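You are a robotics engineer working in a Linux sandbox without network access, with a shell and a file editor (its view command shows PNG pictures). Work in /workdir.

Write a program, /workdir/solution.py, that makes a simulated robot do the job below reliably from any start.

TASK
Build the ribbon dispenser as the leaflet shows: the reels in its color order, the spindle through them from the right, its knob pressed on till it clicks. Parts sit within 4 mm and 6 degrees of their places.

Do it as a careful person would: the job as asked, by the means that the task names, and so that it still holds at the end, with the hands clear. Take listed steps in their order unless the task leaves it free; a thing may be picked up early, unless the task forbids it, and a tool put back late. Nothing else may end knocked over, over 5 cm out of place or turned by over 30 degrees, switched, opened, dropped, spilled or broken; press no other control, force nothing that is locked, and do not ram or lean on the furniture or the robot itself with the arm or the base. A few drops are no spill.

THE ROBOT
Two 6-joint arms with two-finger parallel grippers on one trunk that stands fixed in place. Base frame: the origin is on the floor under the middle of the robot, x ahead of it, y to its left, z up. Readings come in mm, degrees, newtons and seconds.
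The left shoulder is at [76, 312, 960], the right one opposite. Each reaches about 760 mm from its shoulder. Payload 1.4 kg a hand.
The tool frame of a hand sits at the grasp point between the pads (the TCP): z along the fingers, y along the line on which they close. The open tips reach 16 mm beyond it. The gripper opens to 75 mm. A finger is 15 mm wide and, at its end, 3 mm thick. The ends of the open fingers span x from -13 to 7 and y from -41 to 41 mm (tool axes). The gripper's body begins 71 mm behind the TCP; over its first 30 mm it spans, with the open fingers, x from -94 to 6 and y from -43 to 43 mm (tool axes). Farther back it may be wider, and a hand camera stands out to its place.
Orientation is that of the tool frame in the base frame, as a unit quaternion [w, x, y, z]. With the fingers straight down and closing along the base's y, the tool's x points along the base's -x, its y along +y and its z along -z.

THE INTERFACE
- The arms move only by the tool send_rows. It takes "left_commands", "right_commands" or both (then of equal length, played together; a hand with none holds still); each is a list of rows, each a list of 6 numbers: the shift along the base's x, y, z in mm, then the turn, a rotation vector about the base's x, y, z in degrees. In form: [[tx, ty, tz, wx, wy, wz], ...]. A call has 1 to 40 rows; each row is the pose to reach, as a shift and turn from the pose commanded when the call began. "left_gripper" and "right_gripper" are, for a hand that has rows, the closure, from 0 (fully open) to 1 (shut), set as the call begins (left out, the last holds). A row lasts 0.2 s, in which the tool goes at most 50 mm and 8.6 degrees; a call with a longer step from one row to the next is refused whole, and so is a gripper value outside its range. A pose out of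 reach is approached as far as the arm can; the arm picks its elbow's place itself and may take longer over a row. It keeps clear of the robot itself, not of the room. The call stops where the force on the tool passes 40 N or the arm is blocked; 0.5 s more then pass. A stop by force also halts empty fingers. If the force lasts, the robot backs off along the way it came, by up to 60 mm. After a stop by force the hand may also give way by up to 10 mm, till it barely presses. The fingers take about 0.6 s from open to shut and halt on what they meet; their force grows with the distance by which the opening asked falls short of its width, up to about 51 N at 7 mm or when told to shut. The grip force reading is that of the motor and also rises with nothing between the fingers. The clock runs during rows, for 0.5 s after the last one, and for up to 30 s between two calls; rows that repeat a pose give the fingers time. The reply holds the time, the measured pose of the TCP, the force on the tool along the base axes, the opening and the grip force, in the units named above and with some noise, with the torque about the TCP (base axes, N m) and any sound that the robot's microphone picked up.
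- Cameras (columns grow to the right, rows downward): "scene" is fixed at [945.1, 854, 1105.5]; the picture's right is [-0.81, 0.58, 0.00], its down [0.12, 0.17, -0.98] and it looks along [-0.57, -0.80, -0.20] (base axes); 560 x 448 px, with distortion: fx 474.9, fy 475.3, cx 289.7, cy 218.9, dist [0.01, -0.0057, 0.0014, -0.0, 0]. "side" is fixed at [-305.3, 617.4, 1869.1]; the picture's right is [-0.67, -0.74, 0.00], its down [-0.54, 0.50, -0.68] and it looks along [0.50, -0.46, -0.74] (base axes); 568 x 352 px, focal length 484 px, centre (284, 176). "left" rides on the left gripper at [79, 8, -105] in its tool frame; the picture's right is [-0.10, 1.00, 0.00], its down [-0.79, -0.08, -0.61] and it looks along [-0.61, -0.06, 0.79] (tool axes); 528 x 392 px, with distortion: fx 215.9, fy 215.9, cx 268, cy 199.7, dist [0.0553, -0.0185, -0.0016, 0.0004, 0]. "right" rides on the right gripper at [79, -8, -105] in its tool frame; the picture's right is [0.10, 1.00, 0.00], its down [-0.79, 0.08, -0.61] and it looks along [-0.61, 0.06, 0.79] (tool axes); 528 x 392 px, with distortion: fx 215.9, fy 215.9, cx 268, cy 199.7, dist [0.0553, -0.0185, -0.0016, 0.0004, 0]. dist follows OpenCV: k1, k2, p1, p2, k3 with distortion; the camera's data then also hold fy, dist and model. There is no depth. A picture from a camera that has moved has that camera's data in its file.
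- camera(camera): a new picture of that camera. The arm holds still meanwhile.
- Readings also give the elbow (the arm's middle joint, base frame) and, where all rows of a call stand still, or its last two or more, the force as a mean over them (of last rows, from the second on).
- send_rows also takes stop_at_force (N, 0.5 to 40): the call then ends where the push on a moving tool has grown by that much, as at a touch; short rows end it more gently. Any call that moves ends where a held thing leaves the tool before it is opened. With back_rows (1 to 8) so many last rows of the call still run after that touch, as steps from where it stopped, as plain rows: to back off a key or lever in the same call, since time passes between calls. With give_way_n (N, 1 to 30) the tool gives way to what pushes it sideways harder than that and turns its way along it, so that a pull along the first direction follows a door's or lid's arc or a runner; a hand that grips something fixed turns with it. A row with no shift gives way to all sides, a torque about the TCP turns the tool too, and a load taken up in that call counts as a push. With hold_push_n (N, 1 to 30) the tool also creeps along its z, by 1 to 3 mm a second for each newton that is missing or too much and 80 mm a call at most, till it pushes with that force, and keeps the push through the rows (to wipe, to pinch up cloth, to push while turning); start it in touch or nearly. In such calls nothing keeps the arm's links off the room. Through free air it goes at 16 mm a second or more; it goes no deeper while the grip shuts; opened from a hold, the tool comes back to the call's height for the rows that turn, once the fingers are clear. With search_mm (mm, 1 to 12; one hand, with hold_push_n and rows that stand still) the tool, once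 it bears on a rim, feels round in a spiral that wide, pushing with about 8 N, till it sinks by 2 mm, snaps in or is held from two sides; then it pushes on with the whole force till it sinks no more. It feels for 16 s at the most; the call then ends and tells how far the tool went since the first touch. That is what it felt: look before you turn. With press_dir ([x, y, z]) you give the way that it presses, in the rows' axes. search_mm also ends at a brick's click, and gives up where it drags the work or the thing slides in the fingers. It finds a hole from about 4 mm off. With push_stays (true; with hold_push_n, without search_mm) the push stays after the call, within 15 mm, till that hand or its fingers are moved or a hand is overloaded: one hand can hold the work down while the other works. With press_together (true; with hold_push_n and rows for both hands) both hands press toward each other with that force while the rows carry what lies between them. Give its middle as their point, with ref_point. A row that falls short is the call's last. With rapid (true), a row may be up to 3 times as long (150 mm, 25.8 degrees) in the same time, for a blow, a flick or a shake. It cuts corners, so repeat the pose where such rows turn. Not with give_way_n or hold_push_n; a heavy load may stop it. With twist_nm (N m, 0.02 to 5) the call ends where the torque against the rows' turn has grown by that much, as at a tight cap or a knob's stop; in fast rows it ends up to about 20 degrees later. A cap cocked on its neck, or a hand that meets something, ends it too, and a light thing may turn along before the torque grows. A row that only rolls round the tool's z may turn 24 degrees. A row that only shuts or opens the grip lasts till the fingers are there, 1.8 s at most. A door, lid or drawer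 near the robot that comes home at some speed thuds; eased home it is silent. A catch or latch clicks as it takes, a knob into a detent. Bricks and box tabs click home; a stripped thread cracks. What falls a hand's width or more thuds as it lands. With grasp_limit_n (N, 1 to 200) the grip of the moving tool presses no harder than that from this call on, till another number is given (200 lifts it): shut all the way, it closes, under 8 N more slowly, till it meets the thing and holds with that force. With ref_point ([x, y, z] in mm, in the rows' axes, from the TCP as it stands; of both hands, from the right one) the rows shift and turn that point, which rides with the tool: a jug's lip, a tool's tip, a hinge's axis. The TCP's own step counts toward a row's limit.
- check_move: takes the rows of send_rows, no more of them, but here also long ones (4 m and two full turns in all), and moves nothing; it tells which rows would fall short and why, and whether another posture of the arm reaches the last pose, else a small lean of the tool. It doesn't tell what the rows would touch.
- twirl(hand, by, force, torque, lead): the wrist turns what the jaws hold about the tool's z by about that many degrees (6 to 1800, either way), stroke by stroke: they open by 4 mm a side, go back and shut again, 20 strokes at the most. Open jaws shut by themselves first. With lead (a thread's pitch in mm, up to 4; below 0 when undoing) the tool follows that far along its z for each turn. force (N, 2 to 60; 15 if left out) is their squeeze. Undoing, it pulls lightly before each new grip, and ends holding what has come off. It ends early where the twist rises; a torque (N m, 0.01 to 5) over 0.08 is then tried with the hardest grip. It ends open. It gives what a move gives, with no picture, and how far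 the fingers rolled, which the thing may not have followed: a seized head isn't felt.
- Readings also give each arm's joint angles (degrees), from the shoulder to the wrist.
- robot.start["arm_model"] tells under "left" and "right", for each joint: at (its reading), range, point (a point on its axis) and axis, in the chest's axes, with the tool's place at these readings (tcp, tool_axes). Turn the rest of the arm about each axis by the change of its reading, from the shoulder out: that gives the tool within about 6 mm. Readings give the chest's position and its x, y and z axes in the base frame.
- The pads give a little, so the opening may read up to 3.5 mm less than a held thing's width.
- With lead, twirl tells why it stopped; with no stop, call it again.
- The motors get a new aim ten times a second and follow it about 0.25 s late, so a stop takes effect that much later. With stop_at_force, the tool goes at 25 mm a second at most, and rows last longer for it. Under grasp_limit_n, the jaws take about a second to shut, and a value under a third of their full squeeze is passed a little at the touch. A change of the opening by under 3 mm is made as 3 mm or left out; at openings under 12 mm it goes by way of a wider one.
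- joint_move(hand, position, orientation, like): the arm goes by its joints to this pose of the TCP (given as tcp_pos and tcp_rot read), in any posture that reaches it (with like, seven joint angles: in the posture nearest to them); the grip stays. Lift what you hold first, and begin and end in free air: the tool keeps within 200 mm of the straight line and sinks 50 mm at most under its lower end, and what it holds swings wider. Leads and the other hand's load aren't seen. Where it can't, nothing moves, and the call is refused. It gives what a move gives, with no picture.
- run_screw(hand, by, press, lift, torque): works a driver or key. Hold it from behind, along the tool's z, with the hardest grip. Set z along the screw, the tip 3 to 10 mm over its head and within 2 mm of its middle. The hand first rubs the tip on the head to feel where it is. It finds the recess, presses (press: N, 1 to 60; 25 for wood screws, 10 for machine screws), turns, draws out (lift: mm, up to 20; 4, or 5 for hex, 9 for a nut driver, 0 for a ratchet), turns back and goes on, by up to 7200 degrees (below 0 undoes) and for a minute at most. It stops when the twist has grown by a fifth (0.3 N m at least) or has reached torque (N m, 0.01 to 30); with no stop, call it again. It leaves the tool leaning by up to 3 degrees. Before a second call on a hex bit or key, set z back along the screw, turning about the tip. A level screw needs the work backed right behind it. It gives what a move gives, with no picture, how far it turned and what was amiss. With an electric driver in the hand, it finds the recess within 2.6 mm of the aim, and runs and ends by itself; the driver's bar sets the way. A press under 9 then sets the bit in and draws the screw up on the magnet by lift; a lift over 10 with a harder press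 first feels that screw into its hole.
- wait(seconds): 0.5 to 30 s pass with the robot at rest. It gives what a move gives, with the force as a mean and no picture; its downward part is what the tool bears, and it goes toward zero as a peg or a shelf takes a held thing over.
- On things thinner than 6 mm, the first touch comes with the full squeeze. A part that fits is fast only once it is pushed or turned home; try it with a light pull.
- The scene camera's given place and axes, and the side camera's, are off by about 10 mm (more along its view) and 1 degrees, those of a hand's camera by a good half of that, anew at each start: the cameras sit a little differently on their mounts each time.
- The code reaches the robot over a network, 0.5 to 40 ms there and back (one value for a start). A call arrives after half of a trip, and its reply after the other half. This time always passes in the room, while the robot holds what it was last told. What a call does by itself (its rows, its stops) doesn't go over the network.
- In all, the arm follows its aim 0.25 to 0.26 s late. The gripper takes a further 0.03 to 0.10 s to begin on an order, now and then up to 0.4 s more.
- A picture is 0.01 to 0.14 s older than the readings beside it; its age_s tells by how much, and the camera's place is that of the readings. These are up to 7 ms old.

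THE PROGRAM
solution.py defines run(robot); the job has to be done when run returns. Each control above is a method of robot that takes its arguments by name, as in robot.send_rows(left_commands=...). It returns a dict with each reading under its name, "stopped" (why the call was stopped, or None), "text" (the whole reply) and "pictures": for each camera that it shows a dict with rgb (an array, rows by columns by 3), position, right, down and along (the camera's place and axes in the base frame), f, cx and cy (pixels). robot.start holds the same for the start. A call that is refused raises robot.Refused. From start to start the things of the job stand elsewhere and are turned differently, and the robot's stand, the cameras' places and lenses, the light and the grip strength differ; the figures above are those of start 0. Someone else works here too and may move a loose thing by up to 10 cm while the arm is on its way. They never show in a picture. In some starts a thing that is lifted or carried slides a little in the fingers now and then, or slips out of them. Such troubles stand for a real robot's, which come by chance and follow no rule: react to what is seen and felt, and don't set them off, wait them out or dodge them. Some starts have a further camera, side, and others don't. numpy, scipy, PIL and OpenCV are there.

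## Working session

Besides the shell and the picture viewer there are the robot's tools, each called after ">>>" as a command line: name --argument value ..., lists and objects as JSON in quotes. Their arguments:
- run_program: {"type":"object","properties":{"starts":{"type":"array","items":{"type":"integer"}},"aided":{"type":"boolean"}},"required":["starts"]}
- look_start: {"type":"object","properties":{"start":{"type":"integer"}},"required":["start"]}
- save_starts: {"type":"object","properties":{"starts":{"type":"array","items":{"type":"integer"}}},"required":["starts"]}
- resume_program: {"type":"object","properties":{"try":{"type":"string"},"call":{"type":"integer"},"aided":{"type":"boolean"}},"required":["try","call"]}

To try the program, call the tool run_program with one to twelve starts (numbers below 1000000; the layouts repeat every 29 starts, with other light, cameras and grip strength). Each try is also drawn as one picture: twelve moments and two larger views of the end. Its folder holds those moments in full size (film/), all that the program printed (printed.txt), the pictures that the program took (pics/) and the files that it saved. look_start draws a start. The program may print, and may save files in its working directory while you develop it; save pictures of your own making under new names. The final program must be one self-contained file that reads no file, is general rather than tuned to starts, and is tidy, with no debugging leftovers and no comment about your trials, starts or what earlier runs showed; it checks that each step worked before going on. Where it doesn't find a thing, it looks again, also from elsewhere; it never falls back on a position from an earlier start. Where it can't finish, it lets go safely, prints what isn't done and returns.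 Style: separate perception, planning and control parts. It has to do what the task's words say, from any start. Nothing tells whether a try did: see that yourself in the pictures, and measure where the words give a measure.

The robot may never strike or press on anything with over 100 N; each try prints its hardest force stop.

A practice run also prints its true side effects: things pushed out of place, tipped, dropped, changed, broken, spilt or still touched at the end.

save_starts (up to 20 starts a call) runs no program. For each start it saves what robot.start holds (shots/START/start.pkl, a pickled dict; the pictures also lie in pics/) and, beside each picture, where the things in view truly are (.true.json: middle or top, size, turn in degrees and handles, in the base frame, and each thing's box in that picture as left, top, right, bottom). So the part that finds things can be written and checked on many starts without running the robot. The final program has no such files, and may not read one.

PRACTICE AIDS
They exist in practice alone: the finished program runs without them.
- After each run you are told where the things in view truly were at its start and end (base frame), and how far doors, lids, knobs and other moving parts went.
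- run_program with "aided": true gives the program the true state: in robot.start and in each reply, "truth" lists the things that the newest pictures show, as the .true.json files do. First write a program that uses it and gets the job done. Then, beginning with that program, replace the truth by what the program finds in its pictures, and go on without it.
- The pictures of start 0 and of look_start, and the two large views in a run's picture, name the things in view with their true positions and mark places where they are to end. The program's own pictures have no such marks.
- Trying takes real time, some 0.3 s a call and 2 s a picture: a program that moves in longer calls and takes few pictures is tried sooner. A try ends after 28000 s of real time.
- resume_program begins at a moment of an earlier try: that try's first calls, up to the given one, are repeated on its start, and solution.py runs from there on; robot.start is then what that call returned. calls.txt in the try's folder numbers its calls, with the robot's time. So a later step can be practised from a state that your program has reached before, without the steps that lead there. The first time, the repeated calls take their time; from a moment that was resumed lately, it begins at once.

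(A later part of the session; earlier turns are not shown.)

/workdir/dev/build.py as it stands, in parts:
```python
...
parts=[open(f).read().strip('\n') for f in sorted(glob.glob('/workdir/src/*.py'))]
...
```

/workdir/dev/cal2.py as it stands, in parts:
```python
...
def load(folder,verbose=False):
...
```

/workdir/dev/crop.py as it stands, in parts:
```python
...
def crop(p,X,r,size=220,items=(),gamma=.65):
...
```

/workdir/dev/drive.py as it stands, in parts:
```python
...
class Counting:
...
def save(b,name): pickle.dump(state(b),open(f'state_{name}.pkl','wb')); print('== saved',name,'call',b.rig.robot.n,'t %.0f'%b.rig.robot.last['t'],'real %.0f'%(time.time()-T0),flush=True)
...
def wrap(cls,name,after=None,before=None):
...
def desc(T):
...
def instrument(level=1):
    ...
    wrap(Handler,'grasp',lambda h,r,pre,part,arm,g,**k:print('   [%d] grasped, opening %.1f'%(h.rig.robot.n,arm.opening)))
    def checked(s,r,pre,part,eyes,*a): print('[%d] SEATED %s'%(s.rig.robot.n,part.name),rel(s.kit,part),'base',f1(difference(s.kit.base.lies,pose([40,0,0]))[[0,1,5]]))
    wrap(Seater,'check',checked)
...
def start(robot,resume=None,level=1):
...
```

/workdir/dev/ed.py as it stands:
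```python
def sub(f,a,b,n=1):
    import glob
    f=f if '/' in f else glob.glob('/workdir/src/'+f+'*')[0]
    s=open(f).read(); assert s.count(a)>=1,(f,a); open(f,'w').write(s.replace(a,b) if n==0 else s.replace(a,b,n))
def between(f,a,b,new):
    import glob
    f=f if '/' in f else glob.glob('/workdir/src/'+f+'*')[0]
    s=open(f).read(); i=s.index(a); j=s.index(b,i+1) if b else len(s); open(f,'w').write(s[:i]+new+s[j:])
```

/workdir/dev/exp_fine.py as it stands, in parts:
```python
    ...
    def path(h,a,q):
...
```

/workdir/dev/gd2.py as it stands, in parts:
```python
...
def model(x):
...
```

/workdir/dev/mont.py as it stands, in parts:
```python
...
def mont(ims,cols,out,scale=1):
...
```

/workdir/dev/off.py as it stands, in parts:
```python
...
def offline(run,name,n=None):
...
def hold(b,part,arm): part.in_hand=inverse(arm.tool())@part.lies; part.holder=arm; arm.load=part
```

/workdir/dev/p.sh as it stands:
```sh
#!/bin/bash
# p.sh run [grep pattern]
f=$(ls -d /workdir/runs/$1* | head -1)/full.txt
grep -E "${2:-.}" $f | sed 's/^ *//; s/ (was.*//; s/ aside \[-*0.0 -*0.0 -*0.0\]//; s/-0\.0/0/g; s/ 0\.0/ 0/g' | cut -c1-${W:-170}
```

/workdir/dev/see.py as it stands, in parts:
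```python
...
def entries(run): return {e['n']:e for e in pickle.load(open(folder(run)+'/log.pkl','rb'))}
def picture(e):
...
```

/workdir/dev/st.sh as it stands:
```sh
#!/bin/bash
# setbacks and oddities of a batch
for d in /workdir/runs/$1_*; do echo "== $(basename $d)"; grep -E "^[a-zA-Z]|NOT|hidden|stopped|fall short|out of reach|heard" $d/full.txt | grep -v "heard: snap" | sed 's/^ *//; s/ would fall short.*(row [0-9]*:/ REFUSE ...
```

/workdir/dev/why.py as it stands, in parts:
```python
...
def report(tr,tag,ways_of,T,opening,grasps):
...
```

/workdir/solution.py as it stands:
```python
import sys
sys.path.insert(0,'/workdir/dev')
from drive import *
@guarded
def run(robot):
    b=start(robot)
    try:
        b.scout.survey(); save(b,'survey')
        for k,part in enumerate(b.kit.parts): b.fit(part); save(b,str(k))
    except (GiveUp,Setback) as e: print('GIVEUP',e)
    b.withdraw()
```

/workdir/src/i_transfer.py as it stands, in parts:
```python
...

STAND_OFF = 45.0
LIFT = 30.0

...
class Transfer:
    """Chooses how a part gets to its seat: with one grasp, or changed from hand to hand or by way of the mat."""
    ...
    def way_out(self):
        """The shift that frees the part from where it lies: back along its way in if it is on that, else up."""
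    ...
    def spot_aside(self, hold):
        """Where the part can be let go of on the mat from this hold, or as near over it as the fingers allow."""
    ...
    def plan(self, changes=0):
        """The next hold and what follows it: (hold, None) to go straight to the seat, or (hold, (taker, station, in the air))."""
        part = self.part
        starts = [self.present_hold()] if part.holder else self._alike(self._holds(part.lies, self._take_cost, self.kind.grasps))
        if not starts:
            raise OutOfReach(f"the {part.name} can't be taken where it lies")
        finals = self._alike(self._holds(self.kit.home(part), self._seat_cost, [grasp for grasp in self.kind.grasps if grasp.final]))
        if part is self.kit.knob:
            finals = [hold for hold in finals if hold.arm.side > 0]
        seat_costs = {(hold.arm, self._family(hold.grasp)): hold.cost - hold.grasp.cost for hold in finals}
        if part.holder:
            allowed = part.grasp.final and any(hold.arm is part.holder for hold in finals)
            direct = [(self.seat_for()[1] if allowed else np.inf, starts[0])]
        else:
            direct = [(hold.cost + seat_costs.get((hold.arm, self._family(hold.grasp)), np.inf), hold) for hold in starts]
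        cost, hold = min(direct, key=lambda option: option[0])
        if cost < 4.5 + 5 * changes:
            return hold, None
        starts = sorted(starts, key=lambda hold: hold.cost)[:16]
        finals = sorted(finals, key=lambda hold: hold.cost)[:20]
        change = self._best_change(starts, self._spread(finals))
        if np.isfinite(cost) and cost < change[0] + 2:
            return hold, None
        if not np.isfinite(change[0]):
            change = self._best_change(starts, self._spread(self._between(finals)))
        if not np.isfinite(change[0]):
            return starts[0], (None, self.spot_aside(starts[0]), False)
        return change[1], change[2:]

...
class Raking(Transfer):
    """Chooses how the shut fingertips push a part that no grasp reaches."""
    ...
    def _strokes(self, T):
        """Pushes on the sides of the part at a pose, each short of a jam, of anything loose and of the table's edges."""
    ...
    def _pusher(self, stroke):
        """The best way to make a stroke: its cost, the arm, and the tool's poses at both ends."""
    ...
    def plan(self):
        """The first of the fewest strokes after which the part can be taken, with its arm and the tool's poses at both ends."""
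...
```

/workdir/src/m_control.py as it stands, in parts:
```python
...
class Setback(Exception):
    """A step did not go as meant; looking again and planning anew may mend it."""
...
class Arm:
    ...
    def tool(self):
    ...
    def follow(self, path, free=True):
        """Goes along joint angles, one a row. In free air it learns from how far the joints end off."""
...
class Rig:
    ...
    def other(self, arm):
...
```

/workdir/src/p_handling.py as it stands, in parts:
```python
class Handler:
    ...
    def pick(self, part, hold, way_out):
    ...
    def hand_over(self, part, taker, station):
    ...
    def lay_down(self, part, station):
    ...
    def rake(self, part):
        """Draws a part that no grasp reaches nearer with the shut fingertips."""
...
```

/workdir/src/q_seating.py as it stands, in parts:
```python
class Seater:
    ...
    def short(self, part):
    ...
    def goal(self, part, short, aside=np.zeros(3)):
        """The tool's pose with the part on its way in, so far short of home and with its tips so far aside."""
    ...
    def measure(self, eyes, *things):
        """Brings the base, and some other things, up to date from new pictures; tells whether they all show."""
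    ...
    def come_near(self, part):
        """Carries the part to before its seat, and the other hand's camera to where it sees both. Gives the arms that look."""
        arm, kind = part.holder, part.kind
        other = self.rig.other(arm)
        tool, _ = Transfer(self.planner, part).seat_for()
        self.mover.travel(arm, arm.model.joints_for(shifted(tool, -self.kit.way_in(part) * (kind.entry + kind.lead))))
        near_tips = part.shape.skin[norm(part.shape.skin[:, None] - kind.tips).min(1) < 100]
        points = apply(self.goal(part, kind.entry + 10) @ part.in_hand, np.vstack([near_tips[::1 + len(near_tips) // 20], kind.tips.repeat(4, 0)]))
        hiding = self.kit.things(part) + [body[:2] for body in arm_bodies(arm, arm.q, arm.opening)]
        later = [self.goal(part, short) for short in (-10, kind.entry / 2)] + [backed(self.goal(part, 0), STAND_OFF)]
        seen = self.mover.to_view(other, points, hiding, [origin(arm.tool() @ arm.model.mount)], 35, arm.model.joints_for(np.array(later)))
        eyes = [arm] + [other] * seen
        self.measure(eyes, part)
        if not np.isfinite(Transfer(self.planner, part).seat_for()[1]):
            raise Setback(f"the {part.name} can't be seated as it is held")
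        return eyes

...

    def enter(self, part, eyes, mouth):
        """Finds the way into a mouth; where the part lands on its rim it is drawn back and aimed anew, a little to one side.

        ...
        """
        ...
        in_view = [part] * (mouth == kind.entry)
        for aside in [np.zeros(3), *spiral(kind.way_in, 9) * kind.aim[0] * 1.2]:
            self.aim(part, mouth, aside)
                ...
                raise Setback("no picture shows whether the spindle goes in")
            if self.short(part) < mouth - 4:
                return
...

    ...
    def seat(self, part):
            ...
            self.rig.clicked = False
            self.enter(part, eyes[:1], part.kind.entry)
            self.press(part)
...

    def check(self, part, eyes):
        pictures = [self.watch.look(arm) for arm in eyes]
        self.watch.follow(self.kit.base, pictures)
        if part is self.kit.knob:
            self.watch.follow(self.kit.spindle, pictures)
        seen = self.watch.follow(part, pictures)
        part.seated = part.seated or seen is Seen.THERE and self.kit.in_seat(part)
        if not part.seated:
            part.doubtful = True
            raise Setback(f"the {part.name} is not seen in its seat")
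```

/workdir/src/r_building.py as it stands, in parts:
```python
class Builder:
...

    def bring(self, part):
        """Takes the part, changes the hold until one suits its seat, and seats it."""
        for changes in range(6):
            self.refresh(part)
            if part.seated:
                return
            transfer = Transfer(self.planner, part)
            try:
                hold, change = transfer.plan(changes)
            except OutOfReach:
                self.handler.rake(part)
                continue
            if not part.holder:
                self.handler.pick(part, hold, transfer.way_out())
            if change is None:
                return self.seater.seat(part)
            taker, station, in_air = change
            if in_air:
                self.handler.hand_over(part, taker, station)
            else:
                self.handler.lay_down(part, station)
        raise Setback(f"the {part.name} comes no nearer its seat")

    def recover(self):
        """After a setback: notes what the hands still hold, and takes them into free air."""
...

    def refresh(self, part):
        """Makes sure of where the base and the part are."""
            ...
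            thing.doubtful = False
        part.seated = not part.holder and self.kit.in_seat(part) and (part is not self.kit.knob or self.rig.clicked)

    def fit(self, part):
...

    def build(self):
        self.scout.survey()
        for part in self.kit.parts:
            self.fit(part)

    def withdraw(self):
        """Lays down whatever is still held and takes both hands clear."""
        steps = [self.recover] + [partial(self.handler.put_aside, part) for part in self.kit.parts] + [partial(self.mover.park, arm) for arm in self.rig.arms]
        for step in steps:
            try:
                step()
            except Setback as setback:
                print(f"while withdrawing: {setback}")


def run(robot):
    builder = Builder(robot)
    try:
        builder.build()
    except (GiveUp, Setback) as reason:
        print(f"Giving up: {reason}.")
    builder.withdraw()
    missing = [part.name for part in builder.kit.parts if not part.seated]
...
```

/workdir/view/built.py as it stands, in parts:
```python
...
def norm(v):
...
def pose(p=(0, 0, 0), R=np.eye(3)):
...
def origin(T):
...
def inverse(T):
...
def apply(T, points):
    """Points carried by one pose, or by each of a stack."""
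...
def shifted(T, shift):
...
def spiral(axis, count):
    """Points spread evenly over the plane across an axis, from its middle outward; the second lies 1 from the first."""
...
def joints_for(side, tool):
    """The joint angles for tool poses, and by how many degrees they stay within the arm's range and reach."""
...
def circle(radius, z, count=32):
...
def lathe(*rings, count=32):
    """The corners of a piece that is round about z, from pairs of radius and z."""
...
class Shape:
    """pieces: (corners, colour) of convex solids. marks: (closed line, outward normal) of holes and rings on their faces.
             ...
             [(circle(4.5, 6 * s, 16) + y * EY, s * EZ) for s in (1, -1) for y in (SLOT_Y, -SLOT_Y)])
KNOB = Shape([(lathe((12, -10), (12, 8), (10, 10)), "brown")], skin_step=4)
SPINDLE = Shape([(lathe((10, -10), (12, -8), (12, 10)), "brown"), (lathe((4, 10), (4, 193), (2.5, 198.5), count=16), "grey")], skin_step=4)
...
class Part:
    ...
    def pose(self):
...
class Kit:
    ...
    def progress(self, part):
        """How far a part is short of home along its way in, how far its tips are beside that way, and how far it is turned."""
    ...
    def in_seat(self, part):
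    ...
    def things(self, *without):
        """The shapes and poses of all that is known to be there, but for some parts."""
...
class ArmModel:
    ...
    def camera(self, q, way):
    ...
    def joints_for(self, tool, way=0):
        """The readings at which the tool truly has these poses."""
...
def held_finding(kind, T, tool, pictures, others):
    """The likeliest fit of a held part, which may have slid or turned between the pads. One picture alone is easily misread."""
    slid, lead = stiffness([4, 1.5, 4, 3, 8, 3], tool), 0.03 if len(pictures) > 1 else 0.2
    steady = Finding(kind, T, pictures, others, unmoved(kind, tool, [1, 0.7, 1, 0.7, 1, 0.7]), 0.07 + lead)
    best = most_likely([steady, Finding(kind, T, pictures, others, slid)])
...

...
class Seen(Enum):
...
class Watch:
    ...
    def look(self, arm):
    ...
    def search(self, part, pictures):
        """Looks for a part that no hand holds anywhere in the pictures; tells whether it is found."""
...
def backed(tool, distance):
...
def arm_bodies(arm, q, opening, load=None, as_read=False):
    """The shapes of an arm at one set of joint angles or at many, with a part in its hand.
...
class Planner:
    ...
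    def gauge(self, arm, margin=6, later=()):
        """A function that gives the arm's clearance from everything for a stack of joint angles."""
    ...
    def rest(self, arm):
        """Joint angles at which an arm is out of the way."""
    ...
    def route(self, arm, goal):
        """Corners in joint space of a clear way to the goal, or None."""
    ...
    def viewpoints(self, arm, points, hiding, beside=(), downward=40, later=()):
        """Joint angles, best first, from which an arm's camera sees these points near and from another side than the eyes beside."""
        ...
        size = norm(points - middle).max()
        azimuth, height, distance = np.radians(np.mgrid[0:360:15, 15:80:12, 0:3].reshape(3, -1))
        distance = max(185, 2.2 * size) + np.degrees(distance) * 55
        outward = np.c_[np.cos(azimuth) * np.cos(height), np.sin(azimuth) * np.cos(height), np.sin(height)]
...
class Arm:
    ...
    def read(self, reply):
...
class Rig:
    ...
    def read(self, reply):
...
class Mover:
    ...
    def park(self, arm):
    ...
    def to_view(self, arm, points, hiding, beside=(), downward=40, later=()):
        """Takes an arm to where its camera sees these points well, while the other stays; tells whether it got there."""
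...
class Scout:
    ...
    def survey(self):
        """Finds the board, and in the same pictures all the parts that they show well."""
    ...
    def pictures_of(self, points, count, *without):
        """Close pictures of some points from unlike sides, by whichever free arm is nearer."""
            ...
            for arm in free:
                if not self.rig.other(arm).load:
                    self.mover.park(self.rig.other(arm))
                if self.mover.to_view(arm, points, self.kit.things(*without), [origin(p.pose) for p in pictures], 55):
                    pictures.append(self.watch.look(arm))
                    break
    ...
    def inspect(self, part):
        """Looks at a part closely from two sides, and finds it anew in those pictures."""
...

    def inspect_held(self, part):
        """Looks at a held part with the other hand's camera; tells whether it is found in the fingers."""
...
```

```bash
cd /workdir && cat > dev/t.py <<'E'
from off import *
E=entries('034_start13')
good=inverse(E[497]['tool'])@E[497]['parts']['knob']; good=pose([0.2,0.2,13.3],good[:3,:3]); ims=[]
for G in (good,inverse(E[500]['tool'])@E[500]['parts']['knob']):
  for n,m in ((500,500),(505,505),(506,505),(580,579)):
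    p=picture(E[n]); T=E[m]['tool']@G; p.rgb=(255*(p.rgb/255.)**0.6).astype(np.uint8)
    ims.append(lab(crop(p,origin(E[m]['tool']@good),22,250,[(KNOB,T)]),n))
mont(ims,4,'/workdir/view/a.png')
E
python3 dev/t.py
```

```text
(no output)
```

View /workdir/view/a.png

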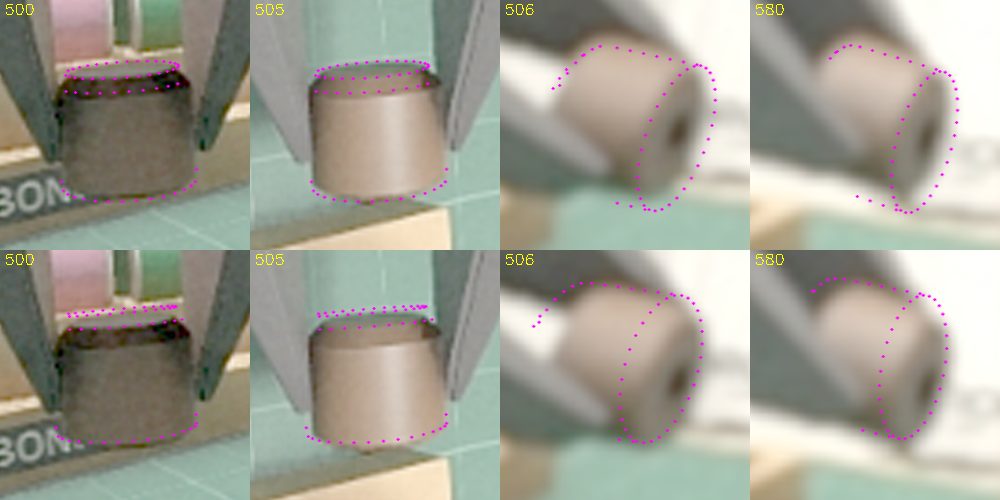

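```bash
cd /workdir && W=150 dev/p.sh 034_start13 | awk '/saved 7/{f=1} /saved 8/{f=0} f' | grep -v "stops so" | sed 's/ turn \[[^]]*\]//' | grep -B2 -A1 -E "blocked|snap" | cut -c1-150; for r in 033_start6 033_start8 033_start9 034_start17 034_start18 034_start6 034_start8 034_start9; do echo $r $(dev/p.sh $r | awk '/saved 7/{f=1} /saved 8/{f=0} f' | grep -A1 "aimed" | grep "line" | sed 's/.*tips \(\[[^]]*\]\).*/\1/'); done; python3 - <<'E'
import sys; sys.path.insert(0,'/workdir/dev')
from drive import *
print(spiral(EY,9).round(1).tolist())
E
```

```text
[611] aimed in 0, J1, hover 3.1 tips [-1.3 11.0 -0.2] aside [-1.0 0 -0.1]
[612] line -> tips [-1.6 6.5 0.1] F [1.3 0.9 0.5]
knob: a move ended early (stopped in row 4 (right hand): the arm was blocked; the commanded pose is now the measured one)
[622] line -> tips [-0.9 27.2 1.3] F [6.2 -0.8 -0.2]
--
[647] aimed in 0, J1, hover 3.1 tips [0.1 11.0 0.1]
[648] line -> tips [1.6 6.9 0.6] F [-6.7 1.5 0.2]
knob: a move ended early (stopped in row 4 (right hand): the arm was blocked; the commanded pose is now the measured one)
[658] line -> tips [1.6 26.7 1.8] F [0.1 0.1 -0.6]
033_start6
033_start8
033_start9 [-0.2 2.0 -1.2]
034_start17 [0.0 1.6 -1.0]
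034_start18 [0.2 2.9 -0.7]
034_start6 [0.4 3.2 -1.1]
034_start8 [2.7 9.4 -1.9] [3.4 9.8 -0.9] [2.1 8.7 -0.3] [-0.2 1.9 1.9]
034_start9 [-0.7 1.8 -0.8]
[[0.0, 0.0, 0.0], [0.7, 0.0, -0.7], [-1.4, 0.0, 0.1], [1.4, 0.0, 1.1], [-0.3, 0.0, -2.0], [-1.2, 0.0, 1.9], [2.4, 0.0, -0.6], [-2.3, 0.0, -1.2], [1.0, 0.0, 2.7]]
```

```bash
cd /workdir && python3 - <<'E'
import glob,re,collections,numpy as np
H=collections.defaultdict(list)
for f in glob.glob('runs/03[2-4]*/full.txt'):
    L=[l for l in open(f) if 'stops so' not in l]; part=None
    for a,b in zip(L,L[1:]):
        m=re.search(r'PLAN (.*?):',a)
        if m: part=m.group(1).split()[-1]
        if 'aimed' in a and 'line' in b:
            g=lambda s:np.array(re.search(r'tips \[(.*?)\]',s).group(1).split(),float).reshape(-1,3).mean(0)
            k=1 if part in('spindle','knob') else 2
            H[part].append(round(abs(g(a)[k])-abs(g(b)[k])))
for k,v in H.items(): print(k,sorted(collections.Counter(v).items()))
E
```

```text
post [(0, 1), (1, 7), (2, 9), (3, 1), (4, 1), (7, 1), (8, 7), (9, 9), (10, 7), (11, 7)]
reel [(5, 1), (8, 7), (9, 14), (10, 26), (11, 9), (12, 5), (13, 1)]
spindle [(4, 2), (5, 3), (6, 4), (7, 8), (8, 10), (9, 13), (10, 4), (11, 1)]
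knob [(0, 1), (1, 3), (2, 7), (3, 3), (4, 4), (8, 3), (9, 5)]
rail [(9, 2), (10, 4)]
```

```bash
cd /workdir && python3 - <<'E'
import sys; sys.path.insert(0,'dev')
from ed import *
sub('c_t','''KNOB = Shape([(lathe((12, -10), (12, 8), (10, 10)), "brown")], skin_step=4)''','''KNOB = Shape([(lathe((12, -10), (12, 8), (10, 10)), "brown")], [(circle(4, -10, 12), -EZ)], skin_step=4)''')
sub('g_s','0.03 if len(pictures) > 1 else 0.2\n    steady','0.03 if len(pictures) > 1 else max(0.2, 8 / kind.shape.radius)\n    steady')
sub('q_','def enter(self, part, eyes, mouth):','def enter(self, part, eyes, mouth, depth=4):')
sub('q_','*spiral(kind.way_in, 9) * kind.aim[0] * 1.2]','*spiral(kind.way_in, 9) * np.outer(np.linspace(1.1, 2, 9), kind.aim[0])]')
sub('q_','if self.short(part) < mouth - 4:','if self.short(part) < mouth - depth:')
sub('q_','self.enter(part, eyes[:1], part.kind.entry)','self.enter(part, eyes[:1], part.kind.entry, 6)')
between('q_','        seen = self.mover.to_view(other, points, hiding','        if not np.isfinite(Transfer','''        for wanted in (points, apply(self.kit.base.lies, FRAME.sketch)):
            seen = self.mover.to_view(other, wanted, hiding, [origin(arm.tool() @ arm.model.mount)], 35, arm.model.joints_for(np.array(later)))
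            eyes = [arm] + [other] * seen
            if self.measure(eyes, part):
                break
''')
sub('h_','0:3].reshape','0:4].reshape')
sub('h_','np.degrees(distance) * 55','np.degrees(distance) * 58')
E
dev/p.sh 034_start13 | tail -9; cat > dev/t.py <<'E'
from off import *
E=entries('034_start13'); b=offline('034_start13','9'); pl=b.planner
for a in b.rig.arms: print(a.name,a.q.round(),f1(origin(a.tool())),desc(a.tool()),pl.gauge(a)(np.array([a.q,pl.rest(a)])))
for a in b.rig.arms:
    a.may_swing=lambda w:True; print(a.name,pl.route(a,pl.rest(a)) is not None)
for r,n in(('17',394),('24',410)):
  b=offline('034_start'+r,'6',n); kit=b.kit; part=kit.spindle; left,right=b.rig.arms; hold(b,part,right); part.grasp=part.kind.grasps[0]; left.q=b.planner.rest(left); S=b.seater; kind=part.kind
  near_tips = part.shape.skin[norm(part.shape.skin[:, None] - kind.tips).min(1) < 100]
  points = apply(S.goal(part, kind.entry + 10) @ part.in_hand, np.vstack([near_tips[::1 + len(near_tips) // 20], kind.tips.repeat(4, 0)]))
  hiding = kit.things(part) + [body[:2] for body in arm_bodies(right,right.q,right.opening)]
  later = [S.goal(part, short) for short in (-10, kind.entry / 2)] + [backed(S.goal(part, 0), STAND_OFF)]
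  left.may_swing=lambda w:True
  for P in(points,apply(kit.base.lies,FRAME.sketch)):
    print(r,P.mean(0).round())
    for q in itertools.islice(b.planner.viewpoints(left,P,hiding,[origin(right.tool()@right.model.mount)],35,right.model.joints_for(np.array(later))),3):
        c=left.model.camera(q,0*q); print('   ',origin(c).round(),c[:3,2].round(1),'%.0f'%norm(origin(c)-P.mean(0)),b.planner.route(left,q) is not None)
E
python3 dev/t.py
```

```text
[760] SEATED top rail tips [0.1 -0.4 -0.1 0 -0.4 -0.1] turn [0 -0.1 -0.1] base [0.3 -0.1 0.1]
== saved 9 call 760 t 1380 real 959
[761] stops so far: 2
[762] stops so far: 2
[763] stops so far: 2
[764] stops so far: 2
while withdrawing: no clear way is found for the left arm
[766] stops so far: 2
calls 766 pictures 168 real 964
left [ 42.  64. 103. -76. 132.  91.] [-14.1 -1.4 105.3] yaw0 tilt91 [23.53 30.  ]
right [ 36.  38.  65.  35. 121.  98.] [7.4 51.9 231.9] yaw-9 tilt49 [30. 30.]
left True
right True
17 [  40. -143.   53.]
    [-295.  -53.  146.] [ 1.  -0.1 -0. ] 359 True
    [-260.   30.  146.] [ 0.9 -0.5  0.2] 359 True
    [-295.  -53.  146.] [ 0.9 -0.2  0.3] 359 True
17 [42. -3. 25.]
    [-147.  187.  162.] [ 0.7 -0.7 -0.2] 301 True
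    [-18. 223. 215.] [ 0.3 -0.9 -0.2] 301 True
    [ 42. 214. 136.] [ 0.3 -1.   0. ] 243 True
24 [  41. -143.   53.]
    [-119.  134.  216.] [ 0.7 -0.7  0. ] 359 True
    [-119.  134.  216.] [ 0.5 -0.9  0.1] 359 True
    [-119.  134.  216.] [ 0.7 -0.7 -0.1] 359 True
24 [42. -3. 25.]
    [-14. 206. 136.] [ 0.5 -0.9  0. ] 243 True
    [-123.  163.  215.] [ 0.8 -0.5 -0.3] 301 True
    [-66. 185. 136.] [ 0.7 -0.7  0. ] 243 True
```

```bash
cd /workdir && python3 - <<'E'
import sys; sys.path.insert(0,'dev')
from ed import *
between('q_','    def check(self, part, eyes)',None,'''    def check(self, part, eyes):
        """Notes the part as seated if new pictures show it so, else as in need of a closer look."""
        pictures = [self.watch.look(arm) for arm in eyes]
        self.watch.follow(self.kit.base, pictures)
        seen = self.watch.follow(part, pictures)
        part.seated = part.seated or seen is Seen.THERE and self.kit.in_seat(part)
        part.doubtful = not part.seated
''')
between('r_','    def bring','    def recover','''    def bring(self, part):
        """Takes the part, changes the hold until one suits its seat, and seats it."""
        for changes in range(6):
            self.refresh(part)
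            if part.seated:
                return
            transfer = Transfer(self.planner, part)
            try:
                hold, change = transfer.plan(changes)
            except OutOfReach:
                self.handler.rake(part)
                continue
            if not part.holder:
                self.handler.pick(part, hold, transfer.way_out())
            if change is None:
                self.seater.seat(part)
            elif change.in_air:
                self.handler.hand_over(part, change.taker, change.station)
            else:
                self.handler.lay_down(part, change.station)
        if not part.seated:
            raise Setback(f"the {part.name} comes no nearer its seat")

''')
sub('r_','''        part.seated = not part.holder and self.kit.in_seat(part) and (part is not self.kit.knob or self.rig.clicked)
''','''        part.seated |= not part.holder and self.kit.in_seat(part) and (part is not self.kit.knob or self.rig.clicked)
''')
sub('r_','''                if not part.seated:
                    self.bring(part)
                return
''','''                return self.bring(part)
''')
between('r_','    def build(self)','def run','''    def build(self):
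        """Posts and reels are looked over once more before the spindle locks them in, and everything at the end."""
        kit = self.kit
        self.scout.survey()
        for part in kit.posts + kit.reels:
            self.fit(part)
        self.scout.review()
        for part in kit.parts:
            self.fit(part)
        self.scout.review()

    def withdraw(self):
        """Lays down whatever is still held and takes both hands clear."""
        steps = [self.recover] + [partial(self.handler.put_aside, part) for part in self.kit.parts]
        for step in steps + [partial(self.mover.travel, arm, self.planner.rest(arm)) for arm in self.rig.arms]:
            try:
                step()
            except Setback as setback:
                print(f"while withdrawing: {setback}")


''')
sub('o_','''    def inspect_held''','''    def review(self):
        """Looks the dispenser over; a part that is not seen in its seat, nor at a closer look, no longer counts as seated."""
        kit = self.kit
        pictures = self.pictures_of(apply(kit.base.lies, FRAME.sketch), 2, kit.base, *kit.parts)
        self.watch.follow(kit.base, pictures)
        for part in [part for part in kit.parts if part.seated]:
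            if self.watch.follow(part, pictures) is Seen.GONE or not kit.in_seat(part):
                part.seated = self.inspect(part) and kit.in_seat(part)
                part.doubtful = not part.seated

    def inspect_held''')
sub('o_','''                if not self.rig.other(arm).load:
                    self.mover.park(self.rig.other(arm))
''','''                if not self.rig.other(arm).load:
                    with suppress(Setback):
                        self.mover.park(self.rig.other(arm))
''')
sub('i_','''
STAND_OFF = 45.0''','''
# A change of hold: who takes the part, with the part at which pose, in the air or from the mat.
Change = namedtuple("Change", "taker station in_air")

STAND_OFF = 45.0''')
sub('i_','return starts[0], (None, self.spot_aside(starts[0]), False)','return starts[0], Change(None, self.spot_aside(starts[0]), False)')
sub('i_','return change[1], change[2:]','return change[1], Change(*change[2:])')
sub('i_','''"""The next hold and what follows it: (hold, None) to go straight to the seat, or (hold, (taker, station, in the air))."""''','''"""The next hold and the change that follows it, or None to go straight to the seat. The more changes so far, the sooner None."""''')
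E
sed -n 1,14p src/a_geometry.py; python3 - <<'E'
import pickle,glob,sys
sys.path.insert(0,'/workdir/dev')
from drive import *
for f in sorted(glob.glob('/workdir/runs/034*/log.pkl')):
    L=pickle.load(open(f,'rb')); print(f[14:26],len(L),[e['n'] for e in L if not e['located']])
E
```

```text
import itertools
from collections import namedtuple
from enum import Enum
from functools import partial

import cv2
import numpy as np
from scipy.ndimage import gaussian_filter
from scipy.spatial import ConvexHull
from scipy.spatial.transform import Rotation

# ======================================================================================
# Geometry: poses are 4 x 4 matrices or stacks of them, lengths are mm and angles degrees.
# ======================================================================================
034_start13/ 168 []
034_start17/ 163 []
034_start18/ 140 []
034_start23/ 158 [516, 533, 536]
034_start24/ 130 []
034_start6/l 135 []
034_start8/l 273 []
034_start9/l 134 [373]
```

```bash
cd /workdir && python3 - <<'E'
import sys; sys.path.insert(0,'dev')
from ed import *
sub('a_','from enum import Enum','from contextlib import suppress\nfrom enum import Enum')
sub('dev/drive.py',"    def checked(s,r,pre,part,eyes,*a): print('[%d] SEATED %s'%(s.rig.robot.n,part.name)","    wrap(Scout,'review',lambda s,r,pre:print('[%d] REVIEW'%s.rig.robot.n,' '.join('%.1f/%.1f/%.1f'%s.kit.progress(p) for p in s.kit.parts if p.seated)))\n    def checked(s,r,pre,part,eyes,*a): print('[%d] %s %s'%(s.rig.robot.n,'SEATED' if part.seated else 'NOT SEEN SEATED',part.name)")
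E
cat > dev/full.py <<'E'
import sys
sys.path.insert(0,'/workdir/dev')
from drive import *
@guarded
def run(robot):
    b=start(robot)
    wrap(Scout,'survey',lambda *a:save(b,'survey'))
    wrap(Builder,'fit',lambda b,r,pre,part:pre or save(b,str(b.kit.parts.index(part))),lambda b,part:part.seated)
    try: b.build()
    except (GiveUp,Setback) as e: print('GIVEUP',e)
    b.withdraw()
E
cp dev/full.py solution.py; python3 dev/build.py view/built.py && python3 -c "import ast;ast.parse(open('view/built.py').read())"; rm -f runs/0[0-2]*/log.pkl; df -h /workdir | tail -1
```

```text
2487 lines
/dev/vda        252G  4.8G   77G   6% /
```

>>> run_program --starts '[8,23,24,13,1,2,3,4]' --aided true

```text
start 8: the program ran to its end; ended at 1178 s after 568 calls; force stops 0; side effects: none; picture: runs/035_start8/film.png
truly, at the start (base frame, mm): dispenser base middle [610.0, -91.0, 771.0], turned -90.0 degrees; end post middle [659.0, 110.0, 799.0], turned -90.0 degrees; end post middle [658.0, 190.0, 799.0], turned -90.0 degrees; ribbon reel middle [535.0, -290.0, 760.0], turned -133.0 degrees; ribbon reel middle [475.0, 256.0, 760.0], turned 52.0 degrees; ribbon reel middle [500.0, -479.0, 760.0], turned 177.0 degrees; ribbon reel middle [439.0, 111.0, 760.0], turned -124.0 degrees; ribbon reel middle [563.0, 159.0, 760.0], turned -122.0 degrees; reel spindle middle [465.0, -97.0, 765.0], turned -180.0 degrees; top rail middle [723.0, -242.0, 755.0], turned -83.0 degrees; spindle knob middle [455.0, -343.0, 759.0], turned -135.0 degrees
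truly, at the end (base frame, mm): dispenser base middle [610.0, -91.0, 771.0], turned -90.0 degrees; end post middle [610.0, -172.0, 805.0], turned -90.0 degrees; end post middle [610.0, -8.0, 805.0], turned -90.0 degrees; ribbon reel middle [610.0, -34.0, 802.0], turned -180.0 degrees; ribbon reel middle [610.0, -63.0, 802.0], turned 0.0 degrees; ribbon reel middle [610.0, -90.0, 802.0], turned -180.0 degrees; ribbon reel middle [610.0, -118.0, 802.0], turned 0.0 degrees; ribbon reel middle [610.0, -147.0, 802.0], turned -180.0 degrees; reel spindle middle [610.0, -95.0, 802.0], turned -180.0 degrees; top rail middle [699.0, -171.0, 755.0], turned -82.0 degrees; spindle knob middle [609.0, 8.0, 802.0], turned -180.0 degrees
top rail: the top rail can't be reached
top rail: the top rail can't be reached
top rail: the top rail can't be reached
top rail: the top rail can't be reached
top rail: the top rail can't be reached
top rail: the top rail can't be reached
GIVEUP the top rail is not fitted
calls 568 pictures 133 real 1045
seated: ['rig', 'lef', 'red', 'yel', 'blu', 'pin', 'gre', 'spi', 'kno']

start 23: the program ran to its end; ended at 1091 s after 583 calls; force stops 0; side effects: none; picture: runs/035_start23/film.png
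truly, at the start (base frame, mm): dispenser base middle [455.0, -40.0, 771.0], turned -90.0 degrees; end post middle [505.0, 160.0, 799.0], turned -90.0 degrees; end post middle [505.0, 240.0, 799.0], turned -90.0 degrees; ribbon reel middle [379.0, -237.0, 760.0], turned 55.0 degrees; ribbon reel middle [316.0, 323.0, 760.0], turned 25.0 degrees; ribbon reel middle [402.0, -379.0, 760.0], turned -33.0 degrees; ribbon reel middle [356.0, 116.0, 760.0], turned -118.0 degrees; ribbon reel middle [410.0, 210.0, 760.0], turned -122.0 degrees; reel spindle middle [309.0, -46.0, 765.0], turned -180.0 degrees; top rail middle [582.0, -363.0, 754.0], turned -41.0 degrees; spindle knob middle [233.0, -250.0, 751.0], turned -80.0 degrees; ribbon dispenser board middle [415.0, -40.0, 752.0], turned -90.0 degrees
truly, at the end (base frame, mm): dispenser base middle [455.0, -40.0, 771.0], turned -90.0 degrees; end post middle [455.0, -122.0, 805.0], turned -90.0 degrees; end post middle [455.0, 42.0, 805.0], turned -90.0 degrees; ribbon reel middle [455.0, 17.0, 802.0], turned -180.0 degrees; ribbon reel middle [455.0, -12.0, 802.0], turned 0.0 degrees; ribbon reel middle [455.0, -39.0, 802.0], turned 0.0 degrees; ribbon reel middle [455.0, -67.0, 802.0], turned -180.0 degrees; ribbon reel middle [455.0, -95.0, 802.0], turned 0.0 degrees; reel spindle middle [455.0, -44.0, 802.0], turned -180.0 degrees; top rail middle [456.0, -39.0, 849.0], turned 90.0 degrees; spindle knob middle [455.0, 59.0, 802.0], turned -180.0 degrees
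calls 583 pictures 144 real 961
seated: ['rig', 'lef', 'red', 'yel', 'blu', 'pin', 'gre', 'spi', 'kno', 'top']

start 24: the program ran to its end; ended at 1010 s after 516 calls; force stops 0; side effects: none; picture: runs/035_start24/film.png
truly, at the start (base frame, mm): dispenser base middle [605.0, -140.0, 771.0], turned -90.0 degrees; end post middle [655.0, 60.0, 799.0], turned -90.0 degrees; end post middle [655.0, 140.0, 799.0], turned -90.0 degrees; ribbon reel middle [532.0, -311.0, 760.0], turned -162.0 degrees; ribbon reel middle [474.0, 225.0, 760.0], turned -46.0 degrees; ribbon reel middle [533.0, -512.0, 760.0], turned -130.0 degrees; ribbon reel middle [426.0, 61.0, 760.0], turned -100.0 degrees; ribbon reel middle [560.0, 110.0, 760.0], turned -122.0 degrees; reel spindle middle [459.0, -145.0, 765.0], turned -180.0 degrees; top rail middle [753.0, -483.0, 757.0], turned -12.0 degrees; spindle knob middle [437.0, -404.0, 759.0], turned 62.0 degrees
truly, at the end (base frame, mm): dispenser base middle [605.0, -140.0, 771.0], turned -90.0 degrees; end post middle [605.0, -222.0, 805.0], turned -90.0 degrees; end post middle [605.0, -58.0, 805.0], turned -90.0 degrees; ribbon reel middle [605.0, -83.0, 802.0], turned 0.0 degrees; ribbon reel middle [605.0, -111.0, 802.0], turned 0.0 degrees; ribbon reel middle [605.0, -139.0, 802.0], turned 0.0 degrees; ribbon reel middle [605.0, -167.0, 802.0], turned -180.0 degrees; ribbon reel middle [605.0, -196.0, 802.0], turned -180.0 degrees; reel spindle middle [605.0, -143.0, 802.0], turned -180.0 degrees; top rail middle [753.0, -483.0, 757.0], turned -12.0 degrees; spindle knob middle [605.0, -41.0, 802.0], turned -180.0 degrees
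top rail: the top rail can't be reached
top rail: the top rail can't be reached
top rail: the top rail can't be reached
top rail: the top rail can't be reached
top rail: the top rail can't be reached
top rail: the top rail can't be reached
GIVEUP the top rail is not fitted
calls 516 pictures 129 real 879
seated: ['rig', 'lef', 'red', 'yel', 'blu', 'pin', 'gre', 'spi', 'kno']

start 13: the program ran to its end; ended at 1162 s after 601 calls; force stops 0; side effects: none; picture: runs/035_start13/film.png
truly, at the start (base frame, mm): dispenser base middle [605.0, -40.0, 771.0], turned -90.0 degrees; end post middle [655.0, 160.0, 799.0], turned -90.0 degrees; end post middle [655.0, 240.0, 799.0], turned -90.0 degrees; ribbon reel middle [565.0, -260.0, 760.0], turned 90.0 degrees; ribbon reel middle [501.0, 351.0, 760.0], turned 30.0 degrees; ribbon reel middle [523.0, -400.0, 760.0], turned 162.0 degrees; ribbon reel middle [475.0, 160.0, 760.0], turned -159.0 degrees; ribbon reel middle [578.0, 196.0, 760.0], turned 72.0 degrees; reel spindle middle [459.0, -46.0, 765.0], turned -180.0 degrees; top rail middle [640.0, -302.0, 760.0], turned 82.0 degrees; spindle knob middle [496.0, -276.0, 759.0], turned 60.0 degrees
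truly, at the end (base frame, mm): dispenser base middle [605.0, -40.0, 771.0], turned -90.0 degrees; end post middle [605.0, -122.0, 805.0], turned -90.0 degrees; end post middle [605.0, 42.0, 805.0], turned -90.0 degrees; ribbon reel middle [605.0, 17.0, 802.0], turned -180.0 degrees; ribbon reel middle [605.0, -11.0, 802.0], turned 0.0 degrees; ribbon reel middle [605.0, -39.0, 802.0], turned -180.0 degrees; ribbon reel middle [605.0, -68.0, 803.0], turned 21.0 degrees; ribbon reel middle [605.0, -96.0, 802.0], turned 0.0 degrees; reel spindle middle [605.0, -44.0, 802.0], turned 180.0 degrees; top rail middle [605.0, -39.0, 849.0], turned 90.0 degrees; spindle knob middle [605.0, 58.0, 802.0], turned 180.0 degrees
calls 601 pictures 143 real 974
seated: ['rig', 'lef', 'red', 'yel', 'blu', 'pin', 'gre', 'spi', 'kno', 'top']

start 1: the program ran to its end; ended at 1021 s after 526 calls; force stops 0; side effects: none; picture: runs/035_start1/film.png
truly, at the start (base frame, mm): dispenser base middle [498.0, 58.0, 771.0], turned -90.0 degrees; end post middle [547.0, 258.0, 799.0], turned -90.0 degrees; end post middle [546.0, 338.0, 799.0], turned -90.0 degrees; ribbon reel middle [425.0, -144.0, 760.0], turned -65.0 degrees; ribbon reel middle [388.0, 441.0, 760.0], turned -34.0 degrees; ribbon reel middle [397.0, -233.0, 760.0], turned -151.0 degrees; ribbon reel middle [367.0, 257.0, 760.0], turned -159.0 degrees; ribbon reel middle [451.0, 308.0, 760.0], turned -122.0 degrees; reel spindle middle [352.0, 52.0, 765.0], turned -180.0 degrees; top rail middle [613.0, -251.0, 757.0], turned -169.0 degrees; spindle knob middle [355.0, -166.0, 759.0], turned 127.0 degrees; ribbon dispenser board middle [458.0, 58.0, 752.0], turned -90.0 degrees
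truly, at the end (base frame, mm): dispenser base middle [498.0, 58.0, 771.0], turned -90.0 degrees; end post middle [499.0, -24.0, 805.0], turned -90.0 degrees; end post middle [497.0, 140.0, 805.0], turned -90.0 degrees; ribbon reel middle [498.0, 115.0, 802.0], turned -180.0 degrees; ribbon reel middle [498.0, 87.0, 802.0], turned 0.0 degrees; ribbon reel middle [498.0, 59.0, 802.0], turned -180.0 degrees; ribbon reel middle [498.0, 31.0, 802.0], turned -180.0 degrees; ribbon reel middle [498.0, 3.0, 802.0], turned -180.0 degrees; reel spindle middle [498.0, 55.0, 802.0], turned -180.0 degrees; top rail middle [498.0, 58.0, 849.0], turned -90.0 degrees; spindle knob middle [497.0, 157.0, 802.0], turned -180.0 degrees
calls 526 pictures 130 real 883
seated: ['rig', 'lef', 'red', 'yel', 'blu', 'pin', 'gre', 'spi', 'kno', 'top']

start 2: the program ran to its end; ended at 1055 s after 567 calls; force stops 0; side effects: none; picture: runs/035_start2/film.png
truly, at the start (base frame, mm): dispenser base middle [555.0, 10.0, 771.0], turned -90.0 degrees; end post middle [605.0, 210.0, 799.0], turned -90.0 degrees; end post middle [605.0, 290.0, 799.0], turned -90.0 degrees; ribbon reel middle [499.0, -164.0, 760.0], turned 103.0 degrees; ribbon reel middle [425.0, 310.0, 760.0], turned 127.0 degrees; ribbon reel middle [518.0, -268.0, 760.0], turned -125.0 degrees; ribbon reel middle [468.0, 180.0, 760.0], turned 177.0 degrees; ribbon reel middle [510.0, 260.0, 760.0], turned -122.0 degrees; reel spindle middle [409.0, 5.0, 765.0], turned -180.0 degrees; top rail middle [712.0, -310.0, 753.0], turned -15.0 degrees; spindle knob middle [429.0, -200.0, 759.0], turned 107.0 degrees; ribbon dispenser board middle [515.0, 10.0, 752.0], turned -90.0 degrees
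truly, at the end (base frame, mm): dispenser base middle [555.0, 10.0, 771.0], turned -90.0 degrees; end post middle [555.0, -71.0, 805.0], turned -90.0 degrees; end post middle [555.0, 92.0, 805.0], turned -90.0 degrees; ribbon reel middle [555.0, 67.0, 802.0], turned -180.0 degrees; ribbon reel middle [555.0, 39.0, 802.0], turned -180.0 degrees; ribbon reel middle [555.0, 11.0, 802.0], turned 0.0 degrees; ribbon reel middle [555.0, -17.0, 802.0], turned -180.0 degrees; ribbon reel middle [555.0, -45.0, 802.0], turned 0.0 degrees; reel spindle middle [555.0, 7.0, 802.0], turned -180.0 degrees; top rail middle [555.0, 10.0, 849.0], turned 90.0 degrees; spindle knob middle [555.0, 109.0, 802.0], turned -180.0 degrees
pink reel: no clear way is found for the right arm
calls 567 pictures 130 real 937
seated: ['rig', 'lef', 'red', 'yel', 'blu', 'pin', 'gre', 'spi', 'kno', 'top']

start 3: the program ran to its end; ended at 1149 s after 582 calls; force stops 0; side effects: none; picture: runs/035_start3/film.png
truly, at the start (base frame, mm): dispenser base middle [450.0, 60.0, 771.0], turned -89.0 degrees; end post middle [498.0, 261.0, 799.0], turned -89.0 degrees; end post middle [498.0, 341.0, 799.0], turned -89.0 degrees; ribbon reel middle [381.0, -146.0, 760.0], turned 167.0 degrees; ribbon reel middle [318.0, 373.0, 760.0], turned -102.0 degrees; ribbon reel middle [395.0, -340.0, 760.0], turned -80.0 degrees; ribbon reel middle [348.0, 218.0, 760.0], turned 66.0 degrees; ribbon reel middle [403.0, 310.0, 760.0], turned -121.0 degrees; reel spindle middle [305.0, 53.0, 765.0], turned -179.0 degrees; top rail middle [513.0, -271.0, 763.0], turned 86.0 degrees; spindle knob middle [268.0, -233.0, 759.0], turned -18.0 degrees; ribbon dispenser board middle [410.0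, 60.0, 752.0], turned -89.0 degrees
truly, at the end (base frame, mm): dispenser base middle [450.0, 60.0, 771.0], turned -89.0 degrees; end post middle [451.0, -22.0, 805.0], turned -89.0 degrees; end post middle [450.0, 142.0, 805.0], turned -89.0 degrees; ribbon reel middle [450.0, 116.0, 802.0], turned 1.0 degrees; ribbon reel middle [450.0, 89.0, 802.0], turned 1.0 degrees; ribbon reel middle [450.0, 60.0, 802.0], turned -179.0 degrees; ribbon reel middle [451.0, 33.0, 802.0], turned 1.0 degrees; ribbon reel middle [451.0, 4.0, 802.0], turned -179.0 degrees; reel spindle middle [451.0, 57.0, 802.0], turned -179.0 degrees; top rail middle [451.0, 60.0, 849.0], turned 91.0 degrees; spindle knob middle [450.0, 159.0, 802.0], turned -179.0 degrees; ribbon dispenser board middle [410.0, 60.0, 752.0], turned -89.0 degrees
calls 582 pictures 135 real 922
seated: ['rig', 'lef', 'red', 'yel', 'blu', 'pin', 'gre', 'spi', 'kno', 'top']

start 4: the program ran to its end; ended at 1061 s after 549 calls; force stops 0; side effects: none; picture: runs/035_start4/film.png
truly, at the start (base frame, mm): dispenser base middle [455.0, -40.0, 771.0], turned -90.0 degrees; end post middle [505.0, 160.0, 799.0], turned -90.0 degrees; end post middle [505.0, 240.0, 799.0], turned -90.0 degrees; ribbon reel middle [449.0, -210.0, 760.0], turned -136.0 degrees; ribbon reel middle [354.0, 330.0, 760.0], turned 29.0 degrees; ribbon reel middle [423.0, -390.0, 760.0], turned -61.0 degrees; ribbon reel middle [325.0, 160.0, 760.0], turned -159.0 degrees; ribbon reel middle [421.0, 189.0, 760.0], turned 112.0 degrees; reel spindle middle [309.0, -45.0, 765.0], turned -180.0 degrees; top rail middle [549.0, -350.0, 761.0], turned 70.0 degrees; spindle knob middle [334.0, -283.0, 759.0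], turned 90.0 degrees; ribbon dispenser board middle [415.0, -40.0, 752.0], turned -90.0 degrees
truly, at the end (base frame, mm): dispenser base middle [455.0, -39.0, 771.0], turned -90.0 degrees; end post middle [455.0, -121.0, 805.0], turned -90.0 degrees; end post middle [455.0, 43.0, 805.0], turned -90.0 degrees; ribbon reel middle [455.0, 17.0, 802.0], turned -180.0 degrees; ribbon reel middle [455.0, -11.0, 803.0], turned 0.0 degrees; ribbon reel middle [455.0, -39.0, 802.0], turned 0.0 degrees; ribbon reel middle [455.0, -67.0, 802.0], turned 0.0 degrees; ribbon reel middle [455.0, -95.0, 803.0], turned -180.0 degrees; reel spindle middle [455.0, -43.0, 802.0], turned -180.0 degrees; top rail middle [455.0, -39.0, 849.0], turned 90.0 degrees; spindle knob middle [455.0, 59.0, 802.0], turned -180.0 degrees
   [474] stopped in row 7 (right hand): the held thing left the tool; the commanded pose is now the measured one
top rail: a move ended early (stopped in row 7 (right hand): the held thing left the tool; the commanded pose is now the measured one)
calls 549 pictures 132 real 911
seated: ['rig', 'lef', 'red', 'yel', 'blu', 'pin', 'gre', 'spi', 'kno', 'top']
```

```bash
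cd /workdir && for s in 8 24; do dev/p.sh 035_start$s | awk '/saved 8/{f=1} f' | head -9; done; W=100 M=900 dev/st.sh 035 | grep -v "^==" ; grep -h REVIEW runs/035*/full.txt | tail -4; cat > dev/t.py <<'E'
from off import *
from why import report
for r in('8','24'):
    E=entries('035_start'+r); n=max(E); b=offline('035_start'+r,'8',n); part=b.kit.rail; tr=Transfer(b.planner,part)
    print(r,f1(origin(part.lies)),f1(part.lies[:3,1]*100),f1(part.lies[:3,2]*100))
    report(tr,'take',lambda t:np.stack([t,backed(t,STAND_OFF),shifted(t,tr.way_out())],1),part.lies,open_width,part.kind.grasps)
    R=Raking(b.planner,part)
    for s in R._strokes(part.lies): print('    ',s.place.round(),s.way[:2].round(1),s.length,origin(s.after)[:2].round(),'%.1f'%R._pusher(s)[0])
E
python3 dev/t.py
```

```text
== saved 8 call 513 t 996 real 914
[522] top rail moved [0.6 0.2 0 0 0 -179.9]
[522] RAKE right from [151.9 -151.8 6.0] at [168.0 -159.6 3.5] [-1.0 -0.1 0] 20.0 to [130.6 -152.9 6.0] turn 6
[538] top rail moved [7.3 -0.4 0 0 0 -7.1]
[538] RAKE right from [137.9 -153.2 6.0] at [150.9 -252.4 3.5] [-0.1 1.0 0] 70.0 to [130.2 -84.0 6.0] turn 4
[554] top rail moved [-1.7 2.9 0 0 0 -3.7]
top rail: the top rail can't be reached
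top rail: the top rail can't be reached
top rail: the top rail can't be reached
== saved 8 call 491 t 954 real 854
[497] top rail at [-202.6 18.7 -3.0]
[504] top rail moved [-3.0 4.8 -12.2 -0.3 7.8 -0.3]
top rail: the top rail can't be reached
top rail: the top rail can't be reached
top rail: the top rail can't be reached
top rail: the top rail can't be reached
top rail: the top rail can't be reached
top rail: the top rail can't be reached
calls 526 pictures 130 real 883;

[431] spindle NOT SURE;[431] NOT SEEN SEATED spindle tips [1.8 -1.7 -0.7] turn [-0.3 -0.0 -0.5] base [0.1 0.1 0.1];calls 601 pictures 143 real 974;

pink reel: no clear way is found for the right arm;[559] spindle hidden;calls 567 pictures 130 real 937;

[274] left hand REFUSED the arm would meet the other arm;calls 583 pictures 144 real 961;

[40] top rail NOT SURE;top rail: the top rail can't be reached;GIVEUP the top rail is not fitted;calls 516 pictures 129 real 879;

[40] spindle NOT SURE;[574] spindle hidden;calls 582 pictures 135 real 922;

[474] stopped in row 7 (right hand): the held thing left the tool; the commanded pose is now the mea;top rail: a move ended early (stopped in row 7 (right hand): the held thing left the tool; the comma;[541] left post hidden;calls 549 pictures 132 real 911;

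[404] look left NOT located 311 0.78;[412] look left NOT located 252 0.81;[418] look left NOT located 126 0.81;[452] knob NOT SURE;knob: the knob is 76 mm and 0 degrees from where it was;top rail: the top rail can't be reached;GIVEUP the top rail is not fitted;calls 568 pictures 133 real 1045;

[574] REVIEW 0.1/0.3/0.2 0.1/0.1/0.3 -0.1/0.4/0.1 -0.2/0.6/0.5 -0.1/0.4/0.4 -0.1/0.3/0.5 0.0/0.4/0.7 0.0/0.0/0.0 -0.3/0.3/0.8 0.1/0.5/0.1
[347] REVIEW 0.4/0.5/0.3 0.2/0.4/0.4 -0.5/0.8/1.0 -0.5/0.2/0.4 0.3/0.8/1.5 -0.3/1.0/1.7 0.3/0.5/0.3
[541] REVIEW 0.2/0.6/0.3 0.2/0.4/0.4 -0.3/0.4/0.5 -0.5/0.1/0.2 -0.0/0.2/0.1 0.2/0.7/1.6 0.1/0.4/0.3 -0.2/0.3/0.0 1.2/0.3/2.3 -0.1/0.4/0.3
[373] REVIEW 0.1/0.8/0.7 0.0/0.6/0.5 -0.1/0.4/0.6 -0.2/0.7/2.4 -0.2/0.7/0.4 -0.6/0.6/1.0 -0.2/0.3/0.4
8 [128.5 -81.1 6.0] [12.4 -99.2 -0.0] [-0.0 -0.0 100.0]
   take left room max -15.6
   take right 39 y67 t90 w12 r13 c-6.3 ; y67 t90 w12 r13 c-6.3 ; y52 t90 w12 r8 c-6.5
     [118.  18.   4.] [ 0.1 -1. ] 50.0 [ 135. -131.] inf
     [105. -14.   4.] [1.  0.1] 50.0 [150. -78.] inf
     [ 116. -105.    4.] [1.  0.1] 20.0 [146. -79.] 5.7
     [110. -55.   4.] [1.  0.1] 40.0 [161. -77.] inf
     [108. -39.   4.] [1.  0.1] 40.0 [155. -78.] inf
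     [ 119. -128.    4.] [1.  0.1] 20.0 [141. -79.] 1.6
     [105. -11.   4.] [1.  0.1] 50.0 [149. -79.] inf
     [113. -82.   4.] [1.  0.1] 40.0 [168. -76.] inf
     [ 122. -147.    4.] [1.  0.1] 30.0 [143. -79.] 1.9
     [ 123. -156.    4.] [1.  0.1] 30.0 [141. -80.] 1.7
     [ 154. -163.    4.] [-1.  -0.1] 50.0 [111. -83.] 2.3
     [145. -89.   4.] [-1.  -0.1] 20.0 [109. -84.] inf
     [145. -91.   4.] [-1.  -0.1] 20.0 [109. -84.] inf
     [ 148. -117.    4.] [-1.  -0.1] 30.0 [107. -84.] inf
     [ 150. -135.    4.] [-1.  -0.1] 40.0 [107. -84.] 8.8
     [ 143. -180.    4.] [-0.1  1. ] 60.0 [121. -22.] 2.5
24 [-205.5 23.5 -15.2] [0.1 100.0 -0.4] [13.6 0.4 99.1]
   take left 188 y-178 t8 w30 r3 c-9.0 ; y-178 t8 w30 r12 c-9.1 ; y-127 t13 w30 r11 c-9.9
   take right 453 y103 t31 w30 r30 c-4.1 ; y103 t31 w30 r25 c-4.2 ; y103 t31 w30 r19 c-4.3
```

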